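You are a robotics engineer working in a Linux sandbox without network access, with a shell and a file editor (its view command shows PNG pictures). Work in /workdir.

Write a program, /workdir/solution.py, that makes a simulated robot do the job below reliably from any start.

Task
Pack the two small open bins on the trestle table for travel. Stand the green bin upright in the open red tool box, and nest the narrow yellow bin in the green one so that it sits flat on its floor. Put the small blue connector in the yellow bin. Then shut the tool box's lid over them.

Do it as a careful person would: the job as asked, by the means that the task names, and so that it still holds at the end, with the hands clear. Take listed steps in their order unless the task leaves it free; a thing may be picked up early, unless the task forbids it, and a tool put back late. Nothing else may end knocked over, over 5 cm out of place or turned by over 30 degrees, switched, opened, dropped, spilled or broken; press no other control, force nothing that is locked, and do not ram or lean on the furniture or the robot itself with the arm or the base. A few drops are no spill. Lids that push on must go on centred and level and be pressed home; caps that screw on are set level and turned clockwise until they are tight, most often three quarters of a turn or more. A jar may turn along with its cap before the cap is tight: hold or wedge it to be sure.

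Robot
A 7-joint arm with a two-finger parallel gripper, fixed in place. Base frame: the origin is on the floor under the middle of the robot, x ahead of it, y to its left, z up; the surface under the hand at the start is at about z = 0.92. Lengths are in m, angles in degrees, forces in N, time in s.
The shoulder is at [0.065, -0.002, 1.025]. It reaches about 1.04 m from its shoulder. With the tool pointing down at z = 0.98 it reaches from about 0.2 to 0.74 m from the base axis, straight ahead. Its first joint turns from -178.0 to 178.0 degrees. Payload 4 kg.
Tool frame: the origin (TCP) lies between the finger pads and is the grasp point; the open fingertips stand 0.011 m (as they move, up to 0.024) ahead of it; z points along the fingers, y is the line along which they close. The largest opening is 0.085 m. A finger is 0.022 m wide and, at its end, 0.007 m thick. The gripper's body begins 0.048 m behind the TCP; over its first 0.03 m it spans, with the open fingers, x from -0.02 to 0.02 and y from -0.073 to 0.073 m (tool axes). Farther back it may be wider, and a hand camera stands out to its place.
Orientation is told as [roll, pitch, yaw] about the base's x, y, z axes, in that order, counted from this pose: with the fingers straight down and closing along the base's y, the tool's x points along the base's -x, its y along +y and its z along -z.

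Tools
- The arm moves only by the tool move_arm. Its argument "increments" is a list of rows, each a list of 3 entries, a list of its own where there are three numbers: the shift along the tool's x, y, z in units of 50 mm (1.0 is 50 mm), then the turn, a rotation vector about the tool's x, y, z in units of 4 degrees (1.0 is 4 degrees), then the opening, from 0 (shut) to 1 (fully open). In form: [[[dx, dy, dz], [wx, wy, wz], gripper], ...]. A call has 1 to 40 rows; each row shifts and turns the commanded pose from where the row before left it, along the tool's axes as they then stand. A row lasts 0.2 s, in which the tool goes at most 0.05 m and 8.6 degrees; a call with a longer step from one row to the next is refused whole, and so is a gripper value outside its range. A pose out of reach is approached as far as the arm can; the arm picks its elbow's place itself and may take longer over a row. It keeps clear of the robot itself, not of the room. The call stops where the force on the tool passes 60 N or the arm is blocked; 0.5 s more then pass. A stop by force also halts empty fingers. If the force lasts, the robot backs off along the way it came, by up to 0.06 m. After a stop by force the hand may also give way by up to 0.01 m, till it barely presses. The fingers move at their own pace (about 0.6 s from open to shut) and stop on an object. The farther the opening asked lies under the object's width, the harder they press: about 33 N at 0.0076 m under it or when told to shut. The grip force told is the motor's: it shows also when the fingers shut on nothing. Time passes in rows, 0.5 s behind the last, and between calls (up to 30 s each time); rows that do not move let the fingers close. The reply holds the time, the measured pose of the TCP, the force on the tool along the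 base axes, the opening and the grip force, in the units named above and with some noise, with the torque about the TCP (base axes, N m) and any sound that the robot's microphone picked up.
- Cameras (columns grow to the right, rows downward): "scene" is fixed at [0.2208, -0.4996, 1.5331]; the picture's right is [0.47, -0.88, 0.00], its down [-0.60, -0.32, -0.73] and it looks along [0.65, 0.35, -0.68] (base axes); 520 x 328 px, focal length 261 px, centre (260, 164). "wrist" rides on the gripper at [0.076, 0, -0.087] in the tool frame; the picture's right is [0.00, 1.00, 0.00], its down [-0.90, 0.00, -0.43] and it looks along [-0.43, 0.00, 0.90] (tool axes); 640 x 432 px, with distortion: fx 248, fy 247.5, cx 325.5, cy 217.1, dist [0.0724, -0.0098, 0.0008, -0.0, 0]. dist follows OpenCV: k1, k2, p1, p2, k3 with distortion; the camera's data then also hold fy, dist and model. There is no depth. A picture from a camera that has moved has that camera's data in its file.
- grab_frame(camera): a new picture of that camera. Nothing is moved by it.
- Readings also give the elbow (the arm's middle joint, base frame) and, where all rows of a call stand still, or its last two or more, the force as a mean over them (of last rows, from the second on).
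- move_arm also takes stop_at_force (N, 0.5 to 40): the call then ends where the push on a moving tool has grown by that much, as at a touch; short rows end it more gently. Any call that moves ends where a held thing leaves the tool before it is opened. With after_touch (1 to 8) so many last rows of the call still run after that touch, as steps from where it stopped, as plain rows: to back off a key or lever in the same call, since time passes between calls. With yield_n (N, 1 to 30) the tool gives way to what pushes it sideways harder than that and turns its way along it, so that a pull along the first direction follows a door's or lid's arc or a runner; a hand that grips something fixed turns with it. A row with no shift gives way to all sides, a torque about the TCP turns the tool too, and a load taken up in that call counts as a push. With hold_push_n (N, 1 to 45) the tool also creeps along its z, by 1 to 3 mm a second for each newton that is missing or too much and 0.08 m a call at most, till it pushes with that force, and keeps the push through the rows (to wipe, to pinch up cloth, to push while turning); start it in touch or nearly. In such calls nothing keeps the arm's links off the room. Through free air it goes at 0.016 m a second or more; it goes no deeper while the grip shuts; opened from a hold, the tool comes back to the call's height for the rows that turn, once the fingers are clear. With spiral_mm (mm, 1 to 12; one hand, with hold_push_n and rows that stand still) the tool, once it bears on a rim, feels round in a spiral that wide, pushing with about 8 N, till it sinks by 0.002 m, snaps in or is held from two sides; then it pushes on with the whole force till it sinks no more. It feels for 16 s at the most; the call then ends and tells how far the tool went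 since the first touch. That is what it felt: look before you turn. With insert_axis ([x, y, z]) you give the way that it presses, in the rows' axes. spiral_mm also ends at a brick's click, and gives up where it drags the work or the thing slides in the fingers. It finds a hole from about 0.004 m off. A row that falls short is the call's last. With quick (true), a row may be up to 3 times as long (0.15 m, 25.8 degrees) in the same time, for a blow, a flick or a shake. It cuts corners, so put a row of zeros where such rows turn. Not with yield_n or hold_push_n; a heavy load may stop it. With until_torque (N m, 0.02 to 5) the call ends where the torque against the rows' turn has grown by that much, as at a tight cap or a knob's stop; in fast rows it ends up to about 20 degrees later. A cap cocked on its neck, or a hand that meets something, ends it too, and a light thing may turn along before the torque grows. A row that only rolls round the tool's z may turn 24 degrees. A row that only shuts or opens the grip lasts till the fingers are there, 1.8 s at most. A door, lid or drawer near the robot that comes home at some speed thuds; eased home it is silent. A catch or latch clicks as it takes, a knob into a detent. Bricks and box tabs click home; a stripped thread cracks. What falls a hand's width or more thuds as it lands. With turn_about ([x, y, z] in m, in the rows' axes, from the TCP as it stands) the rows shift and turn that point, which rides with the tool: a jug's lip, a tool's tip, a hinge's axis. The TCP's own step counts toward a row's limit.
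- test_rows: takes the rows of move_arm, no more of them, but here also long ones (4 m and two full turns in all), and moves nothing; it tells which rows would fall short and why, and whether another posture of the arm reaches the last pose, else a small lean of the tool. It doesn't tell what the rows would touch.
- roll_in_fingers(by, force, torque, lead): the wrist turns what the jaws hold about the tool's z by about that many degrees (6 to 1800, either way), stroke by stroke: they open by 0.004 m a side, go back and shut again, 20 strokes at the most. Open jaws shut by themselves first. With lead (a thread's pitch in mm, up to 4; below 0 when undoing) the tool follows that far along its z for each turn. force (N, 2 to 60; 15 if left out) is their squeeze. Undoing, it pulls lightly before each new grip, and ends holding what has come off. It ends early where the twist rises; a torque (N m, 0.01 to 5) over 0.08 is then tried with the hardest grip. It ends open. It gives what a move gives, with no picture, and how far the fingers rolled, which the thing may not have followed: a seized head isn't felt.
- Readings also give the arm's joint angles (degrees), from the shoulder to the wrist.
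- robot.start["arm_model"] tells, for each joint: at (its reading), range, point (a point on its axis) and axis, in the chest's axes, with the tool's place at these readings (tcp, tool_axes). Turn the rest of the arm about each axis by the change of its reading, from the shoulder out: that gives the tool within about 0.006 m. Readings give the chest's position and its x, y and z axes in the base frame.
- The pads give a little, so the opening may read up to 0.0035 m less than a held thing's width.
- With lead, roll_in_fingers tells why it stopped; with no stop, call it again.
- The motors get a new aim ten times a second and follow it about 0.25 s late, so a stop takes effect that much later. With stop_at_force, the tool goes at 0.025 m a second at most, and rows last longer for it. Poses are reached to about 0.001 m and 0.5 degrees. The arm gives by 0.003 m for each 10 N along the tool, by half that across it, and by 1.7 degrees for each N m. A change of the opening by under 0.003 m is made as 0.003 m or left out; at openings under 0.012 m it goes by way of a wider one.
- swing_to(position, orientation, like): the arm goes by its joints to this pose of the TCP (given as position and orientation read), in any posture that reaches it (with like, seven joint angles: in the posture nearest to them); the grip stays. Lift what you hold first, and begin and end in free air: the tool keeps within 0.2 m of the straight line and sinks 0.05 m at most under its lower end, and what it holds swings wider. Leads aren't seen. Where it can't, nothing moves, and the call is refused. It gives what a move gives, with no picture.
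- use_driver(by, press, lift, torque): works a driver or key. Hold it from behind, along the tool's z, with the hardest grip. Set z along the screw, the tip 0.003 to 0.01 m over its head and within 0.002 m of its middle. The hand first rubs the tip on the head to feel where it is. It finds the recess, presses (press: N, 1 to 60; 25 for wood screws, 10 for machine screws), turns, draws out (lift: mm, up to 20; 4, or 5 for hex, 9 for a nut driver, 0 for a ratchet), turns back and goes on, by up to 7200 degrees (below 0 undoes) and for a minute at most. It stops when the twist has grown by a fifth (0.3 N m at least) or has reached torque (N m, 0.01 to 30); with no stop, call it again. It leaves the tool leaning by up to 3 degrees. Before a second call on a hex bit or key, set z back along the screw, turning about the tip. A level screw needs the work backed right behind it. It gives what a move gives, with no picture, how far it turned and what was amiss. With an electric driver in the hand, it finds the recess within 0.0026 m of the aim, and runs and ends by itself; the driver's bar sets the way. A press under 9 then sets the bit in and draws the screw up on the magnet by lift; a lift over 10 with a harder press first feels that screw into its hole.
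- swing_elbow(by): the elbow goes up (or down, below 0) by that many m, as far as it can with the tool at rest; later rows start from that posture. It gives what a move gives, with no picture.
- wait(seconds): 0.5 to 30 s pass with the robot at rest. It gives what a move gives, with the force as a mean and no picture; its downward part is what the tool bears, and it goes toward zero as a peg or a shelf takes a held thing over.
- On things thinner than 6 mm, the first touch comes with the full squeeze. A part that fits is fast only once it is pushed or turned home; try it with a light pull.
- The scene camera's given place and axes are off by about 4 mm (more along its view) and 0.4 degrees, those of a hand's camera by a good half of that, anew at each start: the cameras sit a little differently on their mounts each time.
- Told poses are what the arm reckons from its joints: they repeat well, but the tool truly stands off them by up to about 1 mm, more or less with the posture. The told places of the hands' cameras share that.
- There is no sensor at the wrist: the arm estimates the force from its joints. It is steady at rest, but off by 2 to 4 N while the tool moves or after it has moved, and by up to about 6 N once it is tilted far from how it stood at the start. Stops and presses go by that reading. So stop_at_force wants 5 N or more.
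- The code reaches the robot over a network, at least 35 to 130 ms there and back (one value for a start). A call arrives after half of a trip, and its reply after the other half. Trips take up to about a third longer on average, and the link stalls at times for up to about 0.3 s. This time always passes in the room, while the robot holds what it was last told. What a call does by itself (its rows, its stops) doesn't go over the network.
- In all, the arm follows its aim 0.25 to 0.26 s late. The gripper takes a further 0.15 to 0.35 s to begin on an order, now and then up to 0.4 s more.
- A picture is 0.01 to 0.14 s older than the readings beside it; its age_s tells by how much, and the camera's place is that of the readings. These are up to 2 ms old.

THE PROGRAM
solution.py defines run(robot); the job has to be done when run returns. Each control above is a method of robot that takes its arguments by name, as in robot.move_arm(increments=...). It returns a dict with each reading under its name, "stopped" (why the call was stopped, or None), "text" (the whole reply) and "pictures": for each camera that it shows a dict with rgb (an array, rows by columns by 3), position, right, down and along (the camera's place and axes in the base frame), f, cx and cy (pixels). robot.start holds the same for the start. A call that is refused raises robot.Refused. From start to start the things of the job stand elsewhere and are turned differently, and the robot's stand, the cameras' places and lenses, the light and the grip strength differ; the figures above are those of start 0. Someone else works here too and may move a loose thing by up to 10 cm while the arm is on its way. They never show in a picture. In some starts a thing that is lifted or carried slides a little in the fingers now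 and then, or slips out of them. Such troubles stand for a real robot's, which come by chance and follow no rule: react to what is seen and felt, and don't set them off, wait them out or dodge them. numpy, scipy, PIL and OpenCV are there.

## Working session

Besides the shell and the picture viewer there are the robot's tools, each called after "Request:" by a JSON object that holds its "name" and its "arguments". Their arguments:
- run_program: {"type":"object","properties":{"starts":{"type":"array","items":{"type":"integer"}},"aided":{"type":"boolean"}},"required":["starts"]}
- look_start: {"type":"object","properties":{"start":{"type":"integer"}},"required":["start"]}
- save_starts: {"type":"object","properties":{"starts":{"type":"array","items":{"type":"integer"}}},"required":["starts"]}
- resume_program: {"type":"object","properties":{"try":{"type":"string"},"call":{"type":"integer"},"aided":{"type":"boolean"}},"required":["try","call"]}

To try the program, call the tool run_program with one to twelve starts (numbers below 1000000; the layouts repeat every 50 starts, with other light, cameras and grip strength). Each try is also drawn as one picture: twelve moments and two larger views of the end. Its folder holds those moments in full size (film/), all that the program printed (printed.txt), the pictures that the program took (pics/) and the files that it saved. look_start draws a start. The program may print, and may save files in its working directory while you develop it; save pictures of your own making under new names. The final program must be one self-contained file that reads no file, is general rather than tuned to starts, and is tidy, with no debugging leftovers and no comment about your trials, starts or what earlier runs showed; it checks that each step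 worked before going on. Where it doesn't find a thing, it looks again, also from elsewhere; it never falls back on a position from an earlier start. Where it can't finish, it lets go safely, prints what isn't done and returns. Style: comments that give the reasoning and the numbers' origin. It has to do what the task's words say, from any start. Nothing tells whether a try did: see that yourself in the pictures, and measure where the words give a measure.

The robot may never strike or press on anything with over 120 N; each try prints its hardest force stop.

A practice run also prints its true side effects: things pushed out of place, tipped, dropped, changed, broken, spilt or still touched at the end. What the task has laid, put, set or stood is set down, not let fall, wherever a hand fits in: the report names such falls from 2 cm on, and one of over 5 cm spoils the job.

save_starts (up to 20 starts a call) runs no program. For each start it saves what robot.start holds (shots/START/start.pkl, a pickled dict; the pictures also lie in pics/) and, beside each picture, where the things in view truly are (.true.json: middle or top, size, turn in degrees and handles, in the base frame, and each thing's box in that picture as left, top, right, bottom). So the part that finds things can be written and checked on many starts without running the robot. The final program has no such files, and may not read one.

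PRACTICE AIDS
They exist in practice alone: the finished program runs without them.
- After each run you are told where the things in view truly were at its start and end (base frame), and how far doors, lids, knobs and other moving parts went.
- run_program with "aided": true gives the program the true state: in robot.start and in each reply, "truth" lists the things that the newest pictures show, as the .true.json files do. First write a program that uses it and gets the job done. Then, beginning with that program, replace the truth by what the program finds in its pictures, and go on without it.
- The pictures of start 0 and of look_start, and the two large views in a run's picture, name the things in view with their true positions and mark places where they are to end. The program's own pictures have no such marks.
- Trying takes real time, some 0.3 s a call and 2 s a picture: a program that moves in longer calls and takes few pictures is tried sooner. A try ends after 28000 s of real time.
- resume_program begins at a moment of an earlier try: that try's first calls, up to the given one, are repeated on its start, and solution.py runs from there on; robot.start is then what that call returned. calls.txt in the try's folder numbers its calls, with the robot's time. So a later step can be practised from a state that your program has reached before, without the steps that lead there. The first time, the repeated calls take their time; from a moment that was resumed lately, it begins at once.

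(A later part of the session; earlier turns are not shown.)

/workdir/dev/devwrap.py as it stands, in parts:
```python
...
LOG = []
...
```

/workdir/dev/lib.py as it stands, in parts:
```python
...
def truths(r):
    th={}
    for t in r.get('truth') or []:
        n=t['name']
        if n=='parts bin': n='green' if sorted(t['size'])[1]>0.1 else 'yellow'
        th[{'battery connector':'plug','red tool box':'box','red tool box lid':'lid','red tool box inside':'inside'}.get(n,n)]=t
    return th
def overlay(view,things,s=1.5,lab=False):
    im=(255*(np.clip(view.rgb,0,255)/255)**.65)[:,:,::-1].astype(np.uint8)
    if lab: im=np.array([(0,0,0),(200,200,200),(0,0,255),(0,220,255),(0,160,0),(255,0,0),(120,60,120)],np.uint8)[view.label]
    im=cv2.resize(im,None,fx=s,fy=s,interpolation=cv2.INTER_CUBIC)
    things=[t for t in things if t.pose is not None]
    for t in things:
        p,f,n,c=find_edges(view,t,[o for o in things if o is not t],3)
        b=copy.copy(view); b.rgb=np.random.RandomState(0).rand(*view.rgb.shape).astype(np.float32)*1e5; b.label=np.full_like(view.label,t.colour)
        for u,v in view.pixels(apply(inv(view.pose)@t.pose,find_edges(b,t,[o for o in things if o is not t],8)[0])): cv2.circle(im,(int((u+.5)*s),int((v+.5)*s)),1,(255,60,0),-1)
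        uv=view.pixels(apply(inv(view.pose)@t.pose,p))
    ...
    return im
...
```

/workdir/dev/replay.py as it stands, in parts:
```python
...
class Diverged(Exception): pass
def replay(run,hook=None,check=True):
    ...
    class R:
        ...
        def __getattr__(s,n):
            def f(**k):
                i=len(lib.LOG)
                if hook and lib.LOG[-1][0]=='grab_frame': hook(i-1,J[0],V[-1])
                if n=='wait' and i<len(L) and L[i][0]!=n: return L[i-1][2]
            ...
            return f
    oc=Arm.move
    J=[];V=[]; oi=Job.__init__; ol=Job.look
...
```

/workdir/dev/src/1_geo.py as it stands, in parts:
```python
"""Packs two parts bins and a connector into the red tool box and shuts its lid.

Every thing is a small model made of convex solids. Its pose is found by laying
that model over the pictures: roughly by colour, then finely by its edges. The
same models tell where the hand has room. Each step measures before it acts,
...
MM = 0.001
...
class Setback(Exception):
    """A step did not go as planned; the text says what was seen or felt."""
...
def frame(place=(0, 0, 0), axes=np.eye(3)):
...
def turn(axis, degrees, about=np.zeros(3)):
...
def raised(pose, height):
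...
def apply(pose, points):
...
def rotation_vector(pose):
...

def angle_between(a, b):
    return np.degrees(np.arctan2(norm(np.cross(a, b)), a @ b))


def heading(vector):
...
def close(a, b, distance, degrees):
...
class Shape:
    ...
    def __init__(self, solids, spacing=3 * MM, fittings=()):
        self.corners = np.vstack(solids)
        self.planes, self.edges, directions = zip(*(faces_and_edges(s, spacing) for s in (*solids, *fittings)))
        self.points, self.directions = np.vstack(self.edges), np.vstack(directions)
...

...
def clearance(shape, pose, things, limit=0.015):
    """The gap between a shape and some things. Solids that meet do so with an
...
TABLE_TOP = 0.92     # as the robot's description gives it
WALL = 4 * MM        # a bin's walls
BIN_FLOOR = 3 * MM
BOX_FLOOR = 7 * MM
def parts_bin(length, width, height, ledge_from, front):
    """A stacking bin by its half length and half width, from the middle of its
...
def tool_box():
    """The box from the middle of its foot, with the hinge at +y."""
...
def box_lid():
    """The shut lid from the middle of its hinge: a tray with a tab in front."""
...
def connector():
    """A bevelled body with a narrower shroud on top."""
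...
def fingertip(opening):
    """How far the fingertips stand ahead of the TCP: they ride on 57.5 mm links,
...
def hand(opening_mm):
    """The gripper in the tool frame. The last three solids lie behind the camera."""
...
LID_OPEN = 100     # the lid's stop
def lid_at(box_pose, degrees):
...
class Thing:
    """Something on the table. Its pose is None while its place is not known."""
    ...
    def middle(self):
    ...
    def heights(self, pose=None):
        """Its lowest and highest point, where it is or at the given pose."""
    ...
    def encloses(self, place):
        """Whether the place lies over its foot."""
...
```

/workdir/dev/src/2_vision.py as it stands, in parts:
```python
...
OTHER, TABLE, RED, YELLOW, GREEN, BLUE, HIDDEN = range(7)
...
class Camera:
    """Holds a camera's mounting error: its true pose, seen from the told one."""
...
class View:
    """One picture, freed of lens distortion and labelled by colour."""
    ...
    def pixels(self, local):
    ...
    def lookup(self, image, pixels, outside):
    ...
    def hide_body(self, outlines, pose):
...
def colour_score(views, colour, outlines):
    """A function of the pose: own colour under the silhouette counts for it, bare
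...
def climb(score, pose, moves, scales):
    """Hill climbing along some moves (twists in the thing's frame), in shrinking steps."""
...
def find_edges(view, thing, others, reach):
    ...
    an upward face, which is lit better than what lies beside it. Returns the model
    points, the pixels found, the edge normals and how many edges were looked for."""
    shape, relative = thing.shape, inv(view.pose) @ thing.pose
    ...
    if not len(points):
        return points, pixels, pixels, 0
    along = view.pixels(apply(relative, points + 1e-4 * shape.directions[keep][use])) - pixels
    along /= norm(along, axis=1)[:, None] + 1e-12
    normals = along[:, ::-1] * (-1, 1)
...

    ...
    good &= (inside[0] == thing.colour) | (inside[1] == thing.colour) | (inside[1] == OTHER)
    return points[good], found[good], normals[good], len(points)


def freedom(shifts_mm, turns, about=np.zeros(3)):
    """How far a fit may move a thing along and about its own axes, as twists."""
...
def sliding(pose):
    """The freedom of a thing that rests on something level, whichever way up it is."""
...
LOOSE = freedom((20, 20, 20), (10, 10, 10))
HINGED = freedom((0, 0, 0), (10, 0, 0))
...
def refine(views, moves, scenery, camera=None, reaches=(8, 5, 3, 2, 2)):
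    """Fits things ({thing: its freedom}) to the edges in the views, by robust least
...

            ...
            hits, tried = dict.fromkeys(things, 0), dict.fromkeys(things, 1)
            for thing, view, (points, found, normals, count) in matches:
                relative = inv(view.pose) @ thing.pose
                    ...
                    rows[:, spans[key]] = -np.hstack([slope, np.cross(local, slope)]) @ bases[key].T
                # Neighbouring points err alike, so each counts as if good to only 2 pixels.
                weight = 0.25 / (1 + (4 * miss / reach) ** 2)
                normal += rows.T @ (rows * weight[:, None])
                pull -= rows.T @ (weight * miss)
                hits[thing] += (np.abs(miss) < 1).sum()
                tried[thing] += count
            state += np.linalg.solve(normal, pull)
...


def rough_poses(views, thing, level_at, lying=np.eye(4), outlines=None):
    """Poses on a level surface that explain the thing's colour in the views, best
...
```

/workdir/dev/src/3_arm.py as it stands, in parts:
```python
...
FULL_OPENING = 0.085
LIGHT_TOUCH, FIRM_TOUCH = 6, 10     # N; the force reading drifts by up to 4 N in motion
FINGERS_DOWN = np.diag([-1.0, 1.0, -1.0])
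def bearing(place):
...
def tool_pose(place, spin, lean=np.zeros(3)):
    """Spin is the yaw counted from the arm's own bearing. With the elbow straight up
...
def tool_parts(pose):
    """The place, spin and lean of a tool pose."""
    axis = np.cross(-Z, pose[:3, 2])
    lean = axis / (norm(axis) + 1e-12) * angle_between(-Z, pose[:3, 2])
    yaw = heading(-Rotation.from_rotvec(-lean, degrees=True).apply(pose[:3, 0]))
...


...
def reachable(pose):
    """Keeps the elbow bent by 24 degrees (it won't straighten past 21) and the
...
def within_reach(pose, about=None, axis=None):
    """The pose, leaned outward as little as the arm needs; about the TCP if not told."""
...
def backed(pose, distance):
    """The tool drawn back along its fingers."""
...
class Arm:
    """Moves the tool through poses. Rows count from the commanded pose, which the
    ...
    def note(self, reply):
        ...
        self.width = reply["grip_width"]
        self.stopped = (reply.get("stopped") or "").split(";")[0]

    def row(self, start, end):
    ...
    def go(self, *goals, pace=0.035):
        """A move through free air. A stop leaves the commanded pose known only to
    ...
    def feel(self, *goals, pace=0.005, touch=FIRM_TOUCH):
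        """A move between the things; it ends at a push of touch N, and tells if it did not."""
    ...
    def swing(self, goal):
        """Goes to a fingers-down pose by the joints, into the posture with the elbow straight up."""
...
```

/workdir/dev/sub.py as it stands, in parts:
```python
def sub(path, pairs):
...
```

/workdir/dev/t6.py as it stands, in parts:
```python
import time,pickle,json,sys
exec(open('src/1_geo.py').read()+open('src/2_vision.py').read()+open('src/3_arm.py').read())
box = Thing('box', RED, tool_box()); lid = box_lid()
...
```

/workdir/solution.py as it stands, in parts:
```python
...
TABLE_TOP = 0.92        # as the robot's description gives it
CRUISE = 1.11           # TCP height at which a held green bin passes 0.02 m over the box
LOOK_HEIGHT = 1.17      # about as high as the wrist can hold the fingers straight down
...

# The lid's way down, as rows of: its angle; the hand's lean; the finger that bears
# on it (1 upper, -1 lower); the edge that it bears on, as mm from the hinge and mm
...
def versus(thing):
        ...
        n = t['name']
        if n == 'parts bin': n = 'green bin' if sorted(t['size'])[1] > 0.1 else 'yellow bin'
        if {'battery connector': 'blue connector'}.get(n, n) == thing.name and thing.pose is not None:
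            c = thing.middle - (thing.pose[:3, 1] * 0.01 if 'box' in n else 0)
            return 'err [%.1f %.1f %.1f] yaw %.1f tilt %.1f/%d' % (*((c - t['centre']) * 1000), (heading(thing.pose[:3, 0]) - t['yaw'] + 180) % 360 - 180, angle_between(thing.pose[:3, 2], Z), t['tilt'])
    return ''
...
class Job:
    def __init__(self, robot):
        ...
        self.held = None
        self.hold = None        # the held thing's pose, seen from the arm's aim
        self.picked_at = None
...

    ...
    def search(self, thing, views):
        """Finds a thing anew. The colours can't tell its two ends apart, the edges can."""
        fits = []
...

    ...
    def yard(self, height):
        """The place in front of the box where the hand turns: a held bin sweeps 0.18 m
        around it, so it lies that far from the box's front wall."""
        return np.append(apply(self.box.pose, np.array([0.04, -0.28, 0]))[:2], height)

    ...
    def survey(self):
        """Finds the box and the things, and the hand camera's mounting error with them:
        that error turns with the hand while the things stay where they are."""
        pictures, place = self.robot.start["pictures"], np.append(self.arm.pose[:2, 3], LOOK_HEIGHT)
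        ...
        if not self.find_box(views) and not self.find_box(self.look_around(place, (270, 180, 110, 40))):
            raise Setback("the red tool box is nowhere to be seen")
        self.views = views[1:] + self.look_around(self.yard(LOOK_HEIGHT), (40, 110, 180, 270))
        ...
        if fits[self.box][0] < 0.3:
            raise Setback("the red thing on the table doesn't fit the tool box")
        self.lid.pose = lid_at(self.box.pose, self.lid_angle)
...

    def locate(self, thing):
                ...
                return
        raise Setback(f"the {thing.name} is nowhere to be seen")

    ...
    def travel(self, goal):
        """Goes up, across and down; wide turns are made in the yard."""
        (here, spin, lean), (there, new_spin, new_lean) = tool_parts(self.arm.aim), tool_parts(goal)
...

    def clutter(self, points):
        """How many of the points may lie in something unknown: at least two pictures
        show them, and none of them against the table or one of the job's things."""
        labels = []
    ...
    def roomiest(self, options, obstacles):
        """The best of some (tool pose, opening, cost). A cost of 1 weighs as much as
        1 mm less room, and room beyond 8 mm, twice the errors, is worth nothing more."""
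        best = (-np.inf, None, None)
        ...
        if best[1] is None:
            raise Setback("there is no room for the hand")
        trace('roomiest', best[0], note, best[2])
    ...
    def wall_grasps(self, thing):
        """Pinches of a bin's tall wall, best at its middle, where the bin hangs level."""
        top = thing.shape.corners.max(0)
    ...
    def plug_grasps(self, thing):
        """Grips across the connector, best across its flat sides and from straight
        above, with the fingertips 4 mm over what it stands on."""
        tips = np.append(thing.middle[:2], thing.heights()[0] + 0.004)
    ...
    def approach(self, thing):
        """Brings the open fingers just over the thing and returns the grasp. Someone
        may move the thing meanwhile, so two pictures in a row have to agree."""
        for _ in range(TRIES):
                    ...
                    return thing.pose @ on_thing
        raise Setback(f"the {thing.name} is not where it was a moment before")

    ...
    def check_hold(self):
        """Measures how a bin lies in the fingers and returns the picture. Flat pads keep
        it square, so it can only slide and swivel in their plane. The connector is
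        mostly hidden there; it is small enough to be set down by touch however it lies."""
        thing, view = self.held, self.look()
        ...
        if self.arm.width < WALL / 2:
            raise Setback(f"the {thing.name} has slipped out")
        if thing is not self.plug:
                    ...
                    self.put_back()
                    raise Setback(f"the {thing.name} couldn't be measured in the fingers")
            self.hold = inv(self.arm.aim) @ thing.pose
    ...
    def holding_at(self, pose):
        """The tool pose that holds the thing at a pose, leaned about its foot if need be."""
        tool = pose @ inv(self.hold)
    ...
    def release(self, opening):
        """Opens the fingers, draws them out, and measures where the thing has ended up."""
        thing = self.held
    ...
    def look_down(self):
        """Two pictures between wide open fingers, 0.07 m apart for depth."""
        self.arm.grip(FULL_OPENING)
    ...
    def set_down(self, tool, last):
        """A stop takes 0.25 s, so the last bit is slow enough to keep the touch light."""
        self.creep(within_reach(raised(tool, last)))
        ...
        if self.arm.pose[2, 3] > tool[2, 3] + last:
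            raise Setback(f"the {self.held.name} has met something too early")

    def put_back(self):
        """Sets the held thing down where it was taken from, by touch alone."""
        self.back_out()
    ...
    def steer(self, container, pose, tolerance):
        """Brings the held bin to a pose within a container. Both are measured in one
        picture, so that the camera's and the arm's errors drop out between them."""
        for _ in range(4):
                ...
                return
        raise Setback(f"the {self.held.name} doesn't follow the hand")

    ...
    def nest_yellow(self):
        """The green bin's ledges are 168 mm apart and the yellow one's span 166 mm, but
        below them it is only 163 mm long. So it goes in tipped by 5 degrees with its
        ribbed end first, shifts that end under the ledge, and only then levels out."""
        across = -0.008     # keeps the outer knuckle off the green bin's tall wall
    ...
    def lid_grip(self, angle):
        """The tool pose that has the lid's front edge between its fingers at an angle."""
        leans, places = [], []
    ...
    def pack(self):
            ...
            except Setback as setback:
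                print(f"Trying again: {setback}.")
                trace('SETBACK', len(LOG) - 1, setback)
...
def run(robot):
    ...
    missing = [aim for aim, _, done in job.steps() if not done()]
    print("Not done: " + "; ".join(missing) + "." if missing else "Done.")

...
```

```bash
cd /workdir/dev; python - <<'E'
from sub import sub
sub('1_geo.py',[("        self.corners = np.vstack(solids)\n","        self.corners, self.spacing = np.vstack(solids), spacing\n")])
sub('2_vision.py',[
("    points, the pixels found, the edge normals and how many edges were looked for.\"\"\"","    points, the pixels found, the edge normals, their weights and the weight of all\n    the points that were looked for.\"\"\""),
("        return points, pixels, pixels, 0\n","        return points, pixels, pixels, np.zeros(0), 0\n"),
("    along = view.pixels(apply(relative, points + 1e-4 * shape.directions[keep][use])) - pixels\n",
 "    along = view.pixels(apply(relative, points + shape.spacing * shape.directions[keep][use])) - pixels\n    weights = np.minimum(norm(along, axis=1) / 5, 1)    # points under 5 pixels apart share their pixels\n"),
("normals[good], len(points)","normals[good], weights[good], weights.sum()"),
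("(points, found, normals, count) in matches","(points, found, normals, weights, total) in matches"),
("""                # Neighbouring points err alike, so each counts as if good to only 2 pixels.
                weight = 0.25 / (1 + (4 * miss / reach) ** 2)""","""                # Neighbouring points err alike, so each counts as if good to only 1.5 pixels.
                weight = weights / 1.5 ** 2 / (1 + (4 * miss / reach) ** 2)"""),
("hits[thing] += (np.abs(miss) < 1).sum()","hits[thing] += weights[np.abs(miss) < 1].sum()"),
("tried[thing] += count","tried[thing] += total"),
])
E
sed -i 's/p,f,n,c=find_edges/p,f,n,_,c=find_edges/' lib.py
cat > src/4_job.py <<'E'

# ----------------------------------------------------------------------- job

CRUISE = 1.11           # TCP height at which the empty hand passes 0.08 m over the box
LOOK_HEIGHT = 1.17      # about as high as the wrist can hold the fingers straight down
PINCH_DEPTH = 0.024     # two thirds of a pad, and the knuckles stay over the box's rim
TRIES = 6

# The lid's way down, as rows of: its angle; the hand's lean; the finger that bears
# on it (1 upper, -1 lower); the edge that it bears on, as mm from the hinge and mm
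# over the rim; how far the fingertip reaches past that edge. The hinge's friction
# holds the lid down to about 60 degrees, so the upper finger pulls it by its tab.
# From there it sinks by itself, and the lower finger bears it: first under its rim,
# then under the tab, where the finger is not trapped when the lid is shut.
LID_WAY = ((100, 55, 1, 218, 30, 18), (80, 48, 1, 218, 30, 20), (60, 42, 1, 218, 30, 22),
           (45, 42, -1, 202, 2, 14), (14, 45, -1, 202, 2, 12), (6, 45, -1, 218, 22, 14),
           (-1.5, 45, -1, 218, 22, 14))
LID_OPENING = 0.06      # spans the lid's 39 mm at every lean of that table
TAB_X = -0.033

#DEV
TRACE = []
def trace(*a):
    TRACE.append(str(len(LOG) - 1) + ' ' + ' '.join(('[' + ' '.join('%.1f' % v for v in x) + ']') if isinstance(x, np.ndarray) else '%.2f' % x if isinstance(x, float) else str(x) for x in a))
def show(T):
    return np.r_[T[:3, 3] * 1000, rotation_vector(T)].round(1)
def versus(thing):
    for t in next((r[2] for r in LOG[::-1] if r[0] in ('grab_frame', 'start'))).get('truth') or []:
        n = t['name']
        if n == 'parts bin': n = 'green bin' if sorted(t['size'])[1] > 0.1 else 'yellow bin'
        if {'battery connector': 'blue connector'}.get(n, n) == thing.name and thing.pose is not None:
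            c = thing.middle + (thing.pose[:3, 1] * 0.0016 if 'box' in n else 0)
            return 'err [%.1f %.1f %.1f] yaw %.1f tilt %.1f/%d' % (*((c - t['centre']) * 1000), (heading(thing.pose[:3, 0]) - t['yaw'] + 180) % 360 - 180, angle_between(thing.pose[:3, 2], Z), t['tilt'])
    return ''
#END


class Job:
    def __init__(self, robot):
        self.robot, self.arm, self.camera = robot, Arm(robot), Camera()
        self.box = Thing("red tool box", RED, tool_box(), BOX_FLOOR)
        self.lid = Thing("lid", RED, box_lid())
        self.green = Thing("green bin", GREEN, parts_bin(98, 75, 80, ledge_from=-45, front=44), BIN_FLOOR)
        self.yellow = Thing("yellow bin", YELLOW, parts_bin(83, 35, 55, ledge_from=-21, front=30.5), BIN_FLOOR)
        self.plug = Thing("blue connector", BLUE, connector())
        self.things = (self.box, self.lid, self.green, self.yellow, self.plug)
        self.lid_angle = LID_OPEN
        self.views = []         # pictures from above, which also show where there is room
        self.failed_grasps = []
        self.held = None
        self.hold = None        # the held thing's pose, seen from the arm's aim
        self.picked_at = None
        self.trail = []         # the way back out from between the things

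    def scenery(self, *but):
        return [thing for thing in self.things if thing.pose is not None and thing not in but]

    def level_under(self, thing, place):
        """What the thing would stand on at a place: a larger one's floor, or the table."""
        return max((other.pose[2, 3] + other.floor for other in self.scenery(self.held)
                    if other.floor and other.shape.size[0] > thing.shape.size[0]
                    and other.tilt < 1 and other.encloses(place)), default=TABLE_TOP)

    def yard(self, height, aside=0.04, ahead=0.28):
        """The place in front of the box where the hand turns: a held bin sweeps 0.18 m
        around it, so it lies that far from the box's front wall."""
        return np.append(apply(self.box.pose, np.array([aside, -ahead, 0]))[:2], height)

    # ---- seeing

    def view_of(self, shot):
        view = View(shot, self.camera)
        view.hide_body(hand(round(self.arm.width / MM)).edges[:-3], self.arm.pose)
        return view

    def look(self):
        if self.held:
            self.held.pose = self.arm.aim @ self.hold
        return self.view_of(self.robot.grab_frame(camera="wrist")["pictures"]["wrist"])

    def look_around(self, place, spins):
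        views = []
        for spin in spins:
            self.arm.go(within_reach(tool_pose(place, spin)))
            views.append(self.look())
            if self.held:
                views[-1].hide_body([self.held.shape.outline], self.held.pose)
        return views

    def look_down(self):
        """Two pictures between wide open fingers, 0.07 m apart for depth."""
        self.arm.grip(FULL_OPENING)
        view, (place, spin, _) = self.look(), tool_parts(self.arm.aim)
        return [view] + self.look_around(place + apply(turn(Z, bearing(place)), -0.07 * X), [spin])

    def fit(self, thing, views, guesses, moves=None, least=0.45):
        """Fits a thing from each guess and takes the pose that has most edges met and
        fewest missed. If none meets the least share, it keeps its pose. A right fit
        misses only edges in deep shade; one that is a cm off misses most."""
        before, fits = thing.pose, []
        for guess in guesses:
            thing.pose = guess
            share, hits = refine(views, {thing: sliding(guess) if moves is None else moves}, self.scenery())[thing]
            trace('fit', thing.name[:6], share, int(hits), show(inv(guess) @ thing.pose), versus(thing))
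            if share >= least and hits >= 8:
                fits.append((hits * (2 - 0.8 / share), thing.pose))
        thing.pose = max(fits, key=lambda pair: pair[0])[1] if fits else before
        return bool(fits)

    def track(self, thing, views, moves=None, least=0.45):
        """Refits a thing from where it was, and from where its colour draws it."""
        steps = sliding(thing.pose) if moves is None else moves
        score = colour_score(views, thing.colour, [thing.shape.outline])
        drawn = climb(score, thing.pose, steps, (0.4, 0.15))[1]
        guesses = [thing.pose] if close(drawn, thing.pose, 0.008, 4) else [thing.pose, drawn]
        return self.fit(thing, views, guesses, moves, least)

    def level_out(self, thing, views):
        """A free fit errs by up to 4 mm and 3 degrees, and nothing here is thin enough
        to prop a thing by so little. So one found nearly flat is refitted as flat."""
        k = np.abs(thing.pose[2, :3]).argmax()
        up = thing.pose[:3, k] * np.sign(thing.pose[2, k])
        flat = turn(unit(np.cross(up, Z)), angle_between(up, Z), thing.middle) @ thing.pose
        flat = raised(flat, self.level_under(thing, thing.middle) - thing.heights(flat)[0])
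        if close(flat, thing.pose, 0.007, 5):
            thing.pose = flat
            self.fit(thing, views, [flat])

    def search(self, thing, views):
        """Finds a thing anew. The colours can't tell its two ends apart, the edges can."""
        thing.pose = None
        poses = rough_poses(views, thing, functools.partial(self.level_under, thing))[:3]
        return self.fit(thing, views, [pose @ turn(Z, flip) for pose in poses for flip in (0, 180)])

    def place_box(self, pose):
        self.box.pose, self.lid.pose = pose, lid_at(pose, self.lid_angle)

    def find_box(self, views):
        outlines = [self.box.shape.outline, apply(lid_at(np.eye(4), self.lid_angle), self.lid.shape.outline)]
        poses = rough_poses(views, self.box, lambda _: TABLE_TOP, outlines=outlines)
        if poses:
            self.place_box(poses[0])
        return bool(poses)

    def survey(self):
        """Finds the box and the things, and the hand camera's mounting error with them:
        that error turns with the hand while the things stay where they are."""
        pictures, place = self.robot.start["pictures"], np.append(self.arm.pose[:2, 3], LOOK_HEIGHT)
        views = [View(pictures["scene"], Camera()), self.view_of(pictures["wrist"])]
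        self.arm.swing(tool_pose(place, 40))
        self.arm.opening = 0.024
        if not self.find_box(views) and not self.find_box(self.look_around(place, (270, 180, 110, 40))):
            raise Setback("the red tool box is nowhere to be seen")
        self.views = views[1:] + self.look_around(self.yard(LOOK_HEIGHT), (40, 110, 180, 270))
        self.find_box(self.views)
        refine(self.views, {self.box: sliding(self.box.pose)}, self.scenery(), self.camera, (10, 8, 5, 3, 2))
        self.place_box(self.box.pose)
        found = [self.box] + [thing for thing in (self.green, self.yellow) if self.search(thing, self.views)]
        fits = refine(self.views, {thing: sliding(thing.pose) for thing in found}, self.scenery(), self.camera)
        trace('survey', show(self.camera.error), np.array([f[0] * 100 for f in fits.values()]), versus(self.box))
        if fits[self.box][0] < 0.3:
            raise Setback("the red thing on the table doesn't fit the tool box")
        self.place_box(self.box.pose)
        self.search(self.plug, self.views)

    def survey_again(self):
        """Checks everything from the yard; what is no longer seen there is looked for later."""
        spin = tool_parts(self.arm.aim)[1]
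        self.travel(tool_pose(self.yard(LOOK_HEIGHT), spin))
        self.views = self.look_around(self.yard(LOOK_HEIGHT), (270, 180, 90) if spin > 180 else (90, 180, 270))
        before = self.box.pose
        guesses = [before, self.box.pose if self.find_box(self.views) else before]
        self.place_box(before)
        self.fit(self.box, self.views, guesses, least=0.3)
        self.place_box(self.box.pose)
        for thing in self.scenery(self.box, self.lid, self.held):
            if not self.track(thing, self.views):
                thing.pose = None

    def locate(self, thing):
        """Looks for a thing from where the hand is, then all round from the yard, from
        over the box's front and from beside the yard, on the side where the table is bare."""
        if self.held is None and self.search(thing, [self.look()]):
            return
        for aside, ahead in ((0.04, 0.28), (0.04, 0.13), (0.24, 0.23)):
            place = self.yard(LOOK_HEIGHT, aside, ahead)
            self.travel(within_reach(tool_pose(place, 270)))
            views = self.look_around(place, (270, 180, 90))
            self.views += views
            if self.search(thing, views):
                return
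        raise Setback(f"the {thing.name} is nowhere to be seen")

    # ---- moving about

    def safe_height(self):
        """The TCP's height at which what it holds passes 0.03 m over the box's rim."""
        if self.held is None:
            return CRUISE
        return self.box.heights()[1] + 0.03 + self.arm.aim[2, 3] - self.held.heights(self.arm.aim @ self.hold)[0]

    def travel(self, goal):
        """Goes up, across and down; wide turns are made in the yard."""
        (here, spin, lean), (there, new_spin, new_lean) = tool_parts(self.arm.aim), tool_parts(goal)
        height = max(here[2], there[2], self.safe_height())
        way = [tool_pose((*here[:2], height), spin, lean)]
        if abs(new_spin - spin) > 30:
            way += [tool_pose(self.yard(height), spin), tool_pose(self.yard(height), new_spin)]
        way += [tool_pose((*there[:2], height), new_spin, new_lean)]
        self.arm.go(*map(within_reach, way), goal)

    def creep(self, *goals, pace=0.005):
        """A guarded move between the things, noted so that it can be undone."""
        for goal in goals:
            self.trail.append(self.arm.aim)
            if not self.arm.feel(goal, pace=pace):
                raise Setback(self.arm.stopped)

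    def back_out(self):
        trail, self.trail = self.trail, []
        self.arm.feel(*reversed(trail))

    def clutter(self, points):
        """How many of the points may lie in something unknown: at least two pictures
        show them, and none of them against the table or one of the job's things."""
        labels = []
        for view in self.views:
            local = apply(inv(view.pose), points)
            labels.append(np.where(local[:, 2] > 0.02, view.lookup(view.label, view.pixels(local), HIDDEN), HIDDEN))
        labels = np.array(labels)
        return (((labels == OTHER).sum(0) >= 2) & np.isin(labels, (OTHER, HIDDEN)).all(0)).sum()

    def roomiest(self, options, obstacles):
        """The best of some (tool pose, opening, cost). A cost of 1 weighs as much as
        1 mm less room, and room beyond 8 mm, twice the errors, is worth nothing more."""
        best = (-np.inf, None, None)
        for pose, opening, cost in sorted(options, key=lambda option: option[2]):
            if reachable(pose) and 8 - cost > best[0]:
                shape = hand(round(opening / MM))
                way = [backed(pose, distance) for distance in (0, 0.02, 0.04)]
                room = min(clearance(shape, p, obstacles, 0.008) for p in way) / MM
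                if room > 1 and apply(pose, shape.corners)[:, 2].min() > TABLE_TOP + 0.002:
                    worth = room - cost - 0.1 * self.clutter(apply(pose, shape.points))
                    if worth > best[0]: note = np.array([room, cost, self.clutter(apply(pose, shape.points)), tool_parts(pose)[1], norm(tool_parts(pose)[2])])  #DEV
                    best = max(best, (worth, pose, opening), key=lambda option: option[0])
        if best[1] is None:
            raise Setback("there is no room for the hand")
        trace('roomiest room/cost/clutter/spin/lean', note, best[2] * 1000)
        return best[1:]

    # ---- taking hold

    def wall_grasps(self, thing):
        """Pinches of a bin's tall wall, best at its middle, where the bin hangs level."""
        top = thing.shape.corners.max(0)
        for along, depth, opening, yaw in itertools.product(
                (0, 0.015, -0.015), (PINCH_DEPTH, 0.016), (0.024, 0.014), (0, 180)):
            tcp = (along, top[1] - WALL / 2, top[2] - depth + fingertip(WALL))
            pose = thing.pose @ frame(tcp, FINGERS_DOWN) @ turn(Z, yaw)
            cost = (abs(along) / 4 + (PINCH_DEPTH - depth) / 3 + (0.024 - opening) / 5) / MM
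            yield pose, opening, cost + abs(tool_parts(pose)[1] - 180) / 180

    def plug_grasps(self, thing):
        """Grips across the connector, best across its flat sides and from straight
        above, with the fingertips 4 mm over what it stands on."""
        tips = np.append(thing.middle[:2], thing.heights()[0] + 0.004)
        level_axes = [k for k in range(3) if abs(thing.pose[2, k]) < 0.6]
        for k, yaw, lean, play in itertools.product(level_axes, (90, -90), (0, 15, -15, 30, -30), (0.016, 0.008)):
            width = thing.shape.size[k]
            pose = frame(tips) @ turn(Z, heading(thing.pose[:3, k]) + yaw) @ frame(axes=FINGERS_DOWN)
            # Leaning lowers a corner of the 22 mm wide fingertips.
            pose = raised(pose @ turn(Y, lean), 0.011 * abs(np.sin(np.radians(lean))))
            pose = within_reach(pose @ frame(-fingertip(width) * Z), tips)
            cost = 2 * (k != 1) + abs(lean) / 8 + (0.016 - play) / MM / 4
            yield pose, width + play, cost + abs(tool_parts(pose)[1] - 180) / 180

    def approach(self, thing):
        """Brings the open fingers just over the thing and returns the grasp. Someone
        may move the thing meanwhile, so two pictures in a row have to agree."""
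        for _ in range(TRIES):
            options = self.plug_grasps(thing) if thing is self.plug else self.wall_grasps(thing)
            options = [(pose, opening, cost + 6 * sum(close(pose, f, 0.008, 10) for f in self.failed_grasps))
                       for pose, opening, cost in options]
            grasp, self.arm.opening = self.roomiest(options, self.scenery(*[self.plug] * (thing is self.plug)))
            on_thing, planned = inv(thing.pose) @ grasp, thing.pose
            ready = backed(grasp, PINCH_DEPTH + 0.016)
            self.travel(within_reach(raised(ready, max(CRUISE - ready[2, 3], 0.03))))
            if not self.track(thing, [self.look()]):
                self.locate(thing)
            elif close(thing.pose, planned, 0.008, 10):
                planned = thing.pose
                self.arm.go(backed(planned @ on_thing, PINCH_DEPTH + 0.016), pace=0.015)
                if self.track(thing, [self.look()]) and close(thing.pose, planned, 0.004, 6):
                    return thing.pose @ on_thing
        raise Setback(f"the {thing.name} is not where it was a moment before")

    def pick(self, thing):
        """Grips the thing, unless it is held already, and lifts it a little to see that it comes."""
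        if self.held is not thing:
            if self.held:
                self.put_back()
            grasp, opening = self.approach(thing), self.arm.opening
            self.failed_grasps.append(grasp)
            self.creep(grasp)
            self.arm.grip(0)
            trace('grip', self.arm.width * 1000)
            thinnest, thickest = (0.01, 0.028) if thing is self.plug else (WALL / 2, 2 * WALL)
            width = self.arm.width
            if not thinnest < width < thickest:
                self.arm.grip(opening)
                raise Setback(f"the fingers shut to {width / MM:.0f} mm, not on the {thing.name}")
            self.held, self.hold, self.picked_at = thing, inv(self.arm.aim) @ thing.pose, self.arm.aim
            self.trail = []
            self.failed_grasps.pop()
            self.arm.go(within_reach(raised(self.arm.aim, 0.015)), pace=0.008)
        self.check_hold()

    def check_hold(self):
        """Measures how a bin lies in the fingers and returns the picture. Flat pads keep
        it square, so it can only slide and swivel in their plane. The connector is
        mostly hidden there; it is small enough to be set down by touch however it lies."""
        thing, view = self.held, self.look()
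        if self.arm.width < WALL / 2:
            raise Setback(f"the {thing.name} has slipped out")
        if thing is not self.plug:
            moves = freedom((10, 0.7, 10), (0, 10, 0.5), about=apply(inv(self.hold), 0.012 * Z))
            if not self.fit(thing, [view], [thing.pose], moves, least=0.7):
                if not self.track(thing, [view], moves, least=0.55):
                    self.put_back()
                    raise Setback(f"the {thing.name} couldn't be measured in the fingers")
            self.hold = inv(self.arm.aim) @ thing.pose
            trace('hold', show(self.hold), self.arm.width * 1000)
        return view

    # ---- putting down

    def holding_at(self, pose):
        """The tool pose that holds the thing at a pose, leaned about its foot if need be."""
        tool = pose @ inv(self.hold)
        foot = apply(pose, apply(inv(pose), tool[:3, 3]) * (1, 1, 0))
        return within_reach(tool, foot, pose[:3, 0])

    def release(self, opening):
        """Opens the fingers, draws them out, and measures where the thing has ended up."""
        thing = self.held
        thing.pose, self.held, self.trail = self.arm.aim @ self.hold, None, []
        self.arm.grip(opening)
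        self.arm.feel(backed(self.arm.aim, 0.03))
        self.arm.go(within_reach(raised(self.arm.aim, max(CRUISE - self.arm.aim[2, 3], 0))), pace=0.02)
        views = self.look_down()
        if thing is not self.plug and self.fit(thing, views, [thing.pose], LOOSE):
            self.level_out(thing, views)
        else:
            self.search(thing, views)

    def touch_down(self, tool, pace):
        """Goes on till the thing touches, at most to 6 mm below where that is due."""
        self.trail.append(self.arm.aim)
        self.arm.feel(raised(tool, -0.006), pace=pace, touch=LIGHT_TOUCH)
        trace('set down', (self.arm.pose[2, 3] - tool[2, 3]) * 1000, self.arm.stopped)
        if self.arm.width < WALL / 2:
            raise Setback(f"the {self.held.name} has slipped out")

    def set_down(self, tool, last):
        """A stop takes 0.25 s, so the last bit is slow enough to keep the touch light."""
        self.creep(within_reach(raised(tool, last)))
        self.touch_down(tool, pace=0.001)
        if self.arm.pose[2, 3] > tool[2, 3] + last:
            raise Setback(f"the {self.held.name} has met something too early")

    def put_back(self):
        """Sets the held thing down where it was taken from, by touch alone."""
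        self.back_out()
        if not close(self.arm.aim, self.picked_at, 0.03, 10):
            self.travel(within_reach(raised(self.picked_at, self.safe_height() - self.picked_at[2, 3])))
        self.touch_down(self.picked_at, pace=0.002)
        self.release(self.arm.width + 0.009)

    def steer(self, container, pose, tolerance):
        """Brings the held bin to a pose within a container. Both are measured in one
        picture, so that the camera's and the arm's errors drop out between them."""
        for _ in range(4):
            tool = self.holding_at(container.pose @ pose)
            wanted = inv(container.pose) @ tool @ self.hold
            trace('room', clearance(hand(4), tool, self.scenery(self.held)) * 1000)
            self.creep(tool)
            seen = self.fit(container, [self.check_hold()], [container.pose], freedom((3, 3, 0.1), (0, 0, 1)))
            if not seen and self.held.heights()[0] > container.heights()[1]:
                raise Setback(f"the {container.name} is not where it was")
            miss = inv(wanted) @ inv(container.pose) @ self.held.pose
            trace('steer', show(miss))
            # Along the bin is where room is short; across and up 3 mm more will do.
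            if abs(miss[0, 3]) < tolerance and close(miss, np.eye(4), tolerance + 0.003, 1.5):
                return
        raise Setback(f"the {self.held.name} doesn't follow the hand")

    def stand_green(self):
        # The tall wall faces the robot, the nearest grip for the arm, and the bin sits
        # 5 mm toward the hinge, which leaves 23 mm for the outer finger.
        seat = frame((0, 0.005, BOX_FLOOR)) @ turn(Z, 180)
        self.pick(self.green)
        self.travel(self.holding_at(self.box.pose @ raised(seat, 0.11)))
        self.steer(self.box, raised(seat, 0.1), 0.003)
        self.steer(self.box, raised(seat, 0.025), 0.003)
        self.set_down(self.holding_at(self.box.pose @ seat), last=0.008)
        self.release(0.013)

    def nest_yellow(self):
        """The green bin's ledges are 168 mm apart and the yellow one's span 166 mm, but
        below them it is only 163 mm long. So it goes in tipped by 5 degrees with its
        ribbed end first, shifts that end under the ledge, and only then levels out."""
        across = -0.008     # keeps the outer knuckle off the green bin's tall wall

        def tipped(sunk):
            return frame((0, across, 0.078)) @ turn(Y, 5) @ frame((-0.0015, 0, -sunk))

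        self.pick(self.yellow)
        self.travel(self.holding_at(self.green.pose @ tipped(-0.035)))
        self.steer(self.green, tipped(-0.02), 0.0007)
        self.steer(self.green, tipped(0.018), 0.0012)
        self.steer(self.green, tipped(0.052), 0.0015)
        way = [frame(0.004 * X) @ tipped(0.053), frame((0.003, across, 0.014))]
        self.creep(*(self.holding_at(self.green.pose @ pose) for pose in way), pace=0.003)
        self.steer(self.green, frame((0, across, 0.013)), 0.003)
        self.set_down(self.holding_at(self.green.pose @ frame((0, across, BIN_FLOOR))), last=0.008)
        self.release(0.013)

    def put_plug(self):
        self.pick(self.plug)
        foot = np.append(self.plug.middle[:2], self.plug.heights()[0])
        grip, opening = frame(-foot) @ self.arm.aim, self.arm.width + 0.009
        options = []
        for along, across, yaw in itertools.product((0, 0.02, -0.02), (0, 0.006, -0.006), range(0, 360, 15)):
            spot = apply(self.yellow.pose, np.array([along, across, BIN_FLOOR]))
            upright = frame(spot) @ turn(Z, yaw + heading(self.yellow.pose[:3, 0]) - heading(grip[:3, 0])) @ grip
            pose = within_reach(upright, spot)
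            options.append((pose, opening, abs(along) / 0.02 + abs(across) / 0.012
                            + angle_between(pose[:3, 2], upright[:3, 2]) / 4))
        tool, _ = self.roomiest(options, self.scenery(self.plug))
        in_bin = inv(self.yellow.pose) @ tool
        self.travel(within_reach(raised(backed(tool, 0.04), 0.07)))
        if not self.fit(self.yellow, [self.check_hold()], [self.yellow.pose]):
            raise Setback("the yellow bin is not where it was")
        tool = within_reach(self.yellow.pose @ in_bin)
        self.creep(backed(tool, 0.04))
        self.set_down(tool, last=0.02)
        self.release(opening)

    # ---- the lid

    def lid_grip(self, angle):
        """The tool pose that has the lid's front edge between its fingers at an angle."""
        leans, places = [], []
        for at, lean, finger, out, over, past in LID_WAY:
            tipped = turn(X, lean + at)[:3, :3]
            ahead, upward = tipped @ -Z, tipped @ Y
            places.append(np.array([TAB_X, -out * MM, over * MM]) - finger * LID_OPENING / 2 * upward
                          + (past * MM - fingertip(LID_OPENING)) * ahead)
            leans.append(lean)
        *place, lean = (np.interp(-angle, [-row[0] for row in LID_WAY], column)
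                        for column in (*np.transpose(places), leans))
        axes = (self.box.pose @ turn(X, lean) @ turn(Z, 180))[:3, :3] @ FINGERS_DOWN
        return frame(apply(lid_at(self.box.pose, angle), np.array(place)), axes)

    def measure_lid(self, views):
        score = colour_score(views, RED, [self.lid.shape.outline])
        likeliest = max(range(0, LID_OPEN + 1, 4), key=lambda angle: score(lid_at(self.box.pose, angle)))
        guesses = [lid_at(self.box.pose, angle) for angle in (self.lid_angle, likeliest)]
        self.lid.pose = guesses[1]
        self.fit(self.lid, views, guesses, HINGED, least=0.3)
        self.lid_angle = -rotation_vector(inv(self.box.pose) @ self.lid.pose)[0]
        trace('lid', likeliest, self.lid_angle)

    def shut_lid(self):
        self.arm.opening = LID_OPENING
        first = self.lid_grip(self.lid_angle)
        # The fingers come in along their own line, 8 mm clear of the tab.
        first = frame(0.008 * first[:3, 1] * np.sign(first[2, 1])) @ first
        self.travel(tool_pose(self.yard(LOOK_HEIGHT), tool_parts(first)[1]))
        self.arm.go(first @ frame(-0.07 * Z))
        self.creep(first)
        angles = np.linspace(self.lid_angle, LID_WAY[-1][0], int(self.lid_angle / 2) + 2)
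        # Bearing the lid takes only a few N, so only a jam passes 20 N.
        self.arm.feel(*map(self.lid_grip, angles), pace=0.008, touch=20)
        self.trail = []
        self.arm.go(self.arm.aim @ frame(-0.04 * Z), pace=0.008)
        self.lid_angle = 0
        self.arm.go(raised(self.arm.aim, 0.08))
        self.measure_lid(self.look_around(self.yard(LOOK_HEIGHT), (90, 30)))

    # ---- the whole job

    def stands_in(self, thing, container):
        if thing.pose is None or container.pose is None or thing is self.held:
            return False
        gap = thing.heights()[0] - container.pose[2, 3] - container.floor
        return container.encloses(thing.middle) and abs(gap) < 0.002 and (thing is self.plug or thing.tilt < 1)

    def to_do(self):
        """The steps that are still open, in order: a name, the thing to move and how."""
        placings = ((self.green, self.box, self.stand_green), (self.yellow, self.green, self.nest_yellow),
                    (self.plug, self.yellow, self.put_plug))
        steps = [(f"the {thing.name} is not in the {container.name}", thing, step)
                 for thing, container, step in placings if not self.stands_in(thing, container)]
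        return steps + [("the lid is not shut", self.lid, self.shut_lid)] * (self.lid_angle > 2)

    def recover(self):
        """Gets the hand out into free air. A thing that has slipped out must be found
        anew; after any other mishap, whatever was touched may stand elsewhere."""
        self.arm.grip(self.arm.opening)
        slipped = self.held is not None and self.arm.width < WALL / 2
        if slipped:
            self.held.pose, self.held = None, None
        self.back_out()
        self.survey_again()

    def pack(self):
        self.survey()
        upset = False
        for _ in range(4 * TRIES):
            try:
                if upset:
                    self.recover()
                    upset = False
                if not self.to_do():
                    return
                _, thing, step = self.to_do()[0]
                self.locate(thing) if thing.pose is None else step()
            except Setback as setback:
                print(f"Trying again: {setback}.")
                trace('SETBACK', setback)
                upset = True

    def let_go(self):
        """Leaves nothing in the hand, and the hand clear of everything."""
        if self.held and self.arm.width >= WALL / 2:
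            self.put_back()
        self.back_out()


def run(robot):
    job = Job(robot)
    for stage in (job.pack, job.let_go):
        try:
            stage()
        except (Setback, robot.Refused) as setback:
            print(f"Giving up: {setback}.")
    missing = [name for name, _, _ in job.to_do()]
    print("Not done: " + "; ".join(missing) + "." if missing else "Done.")
E
python - <<'E'
from sub import sub
sub('1_geo.py',[("def angle_between(a, b):",'''def unit(vector):
    return vector / (norm(vector) + 1e-12)


def angle_between(a, b):''')])
sub('3_arm.py',[("""    axis = np.cross(-Z, pose[:3, 2])
    lean = axis / (norm(axis) + 1e-12) * angle_between(-Z, pose[:3, 2])""","""    lean = unit(np.cross(-Z, pose[:3, 2])) * angle_between(-Z, pose[:3, 2])"""),
("""        self.stopped = (reply.get("stopped") or "").split(";")[0]""","""        self.stopped = (reply.get("stopped") or "").split(";")[0].split(": ")[-1]""")])
E
sed -i 's/    oc=Arm.move$//' replay.py; ./build.sh; cat > t14.py <<'E'
from replay import *
for run in sys.argv[2:]:
    t0=time.time(); replay(run); print(run,time.time()-t0); print('\n'.join(t[:150] for t in lib.TRACE[:int(sys.argv[1])]))
E
python t14.py 26 010_start3
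```

```text
Trying again: the arm fell short of its aim.
END Diverged('21 move_arm')
010_start3 13.203097105026245
9 fit green  0.69 989 [-3.4 -1.6 0.4 0.0 0.0 -0.9] err [1.0 0.4 0.4] yaw 0.1 tilt 0.0/0
9 fit green  0.42 551 [2.2 -1.1 0.1 0.0 0.0 -0.7] err [-1.6 1.7 0.1] yaw -179.7 tilt 0.0/0
9 fit green  0.45 587 [4.9 0.9 0.1 0.0 0.0 -0.1] err [-4.2 1.9 0.1] yaw -179.6 tilt 0.0/0
9 fit green  0.69 986 [-6.1 -6.2 0.4 0.0 0.0 -0.4] err [1.0 0.5 0.4] yaw 0.1 tilt 0.0/0
9 fit yellow 0.82 954 [-0.5 -0.2 0.0 0.0 0.0 0.5] err [0.6 -0.7 0.5] yaw -0.5 tilt 0.0/0
9 fit yellow 0.49 563 [0.4 -1.0 0.0 0.0 0.0 0.6] err [1.8 -1.0 0.5] yaw 179.6 tilt 0.0/0
9 fit yellow 0.49 560 [0.4 1.0 0.0 0.0 0.0 -0.9] err [1.8 -1.0 0.5] yaw 179.6 tilt 0.0/0
9 fit yellow 0.82 954 [-0.6 -2.2 0.0 0.0 0.0 -1.0] err [0.6 -0.7 0.5] yaw -0.5 tilt 0.0/0
9 survey [4.1 1.6 -1.7 -0.2 0.2 -0.1] [68.6 68.8 83.3] err [2.6 -0.8 -0.4] yaw -0.1 tilt 0.0/0
9 fit blue c 0.84 74 [-0.1 0.5 0.0 0.0 0.0 -0.3] err [1.8 0.3 0.0] yaw 179.7 tilt 0.0/0
9 fit blue c 0.85 75 [0.1 -0.5 -0.0 0.0 0.0 -0.3] err [1.7 0.3 -0.0] yaw -0.3 tilt 0.0/0
9 fit blue c 0.85 75 [0.1 -0.5 -0.0 0.0 0.0 -0.3] err [1.7 0.3 -0.0] yaw -0.3 tilt 0.0/0
9 fit blue c 0.84 74 [-0.1 0.5 0.0 0.0 0.0 -0.3] err [1.8 0.3 0.0] yaw 179.7 tilt 0.0/0
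9 roomiest room/cost/clutter/spin/lean [8.0 0.3 0.0 234.5 0.0] 24.00
11 fit green  0.70 220 [0.1 -0.3 -0.1 0.0 0.0 -0.1] err [1.1 0.3 0.3] yaw 0.3 tilt 0.0/0
13 fit green  0.73 239 [-0.4 0.2 0.6 0.0 0.0 -0.1] err [0.9 -0.2 0.9] yaw 0.2 tilt 0.0/0
15 grip 3.90
17 fit green  0.89 156 [0.4 -1.1 -2.2 -0.0 -0.3 -0.3] err [1.1 1.0 -0.2] yaw -0.1 tilt 0.3/1
17 hold [0.4 74.1 82.5 -180.0 -0.5 0.4] 3.90
19 SETBACK the arm fell short of its aim
```

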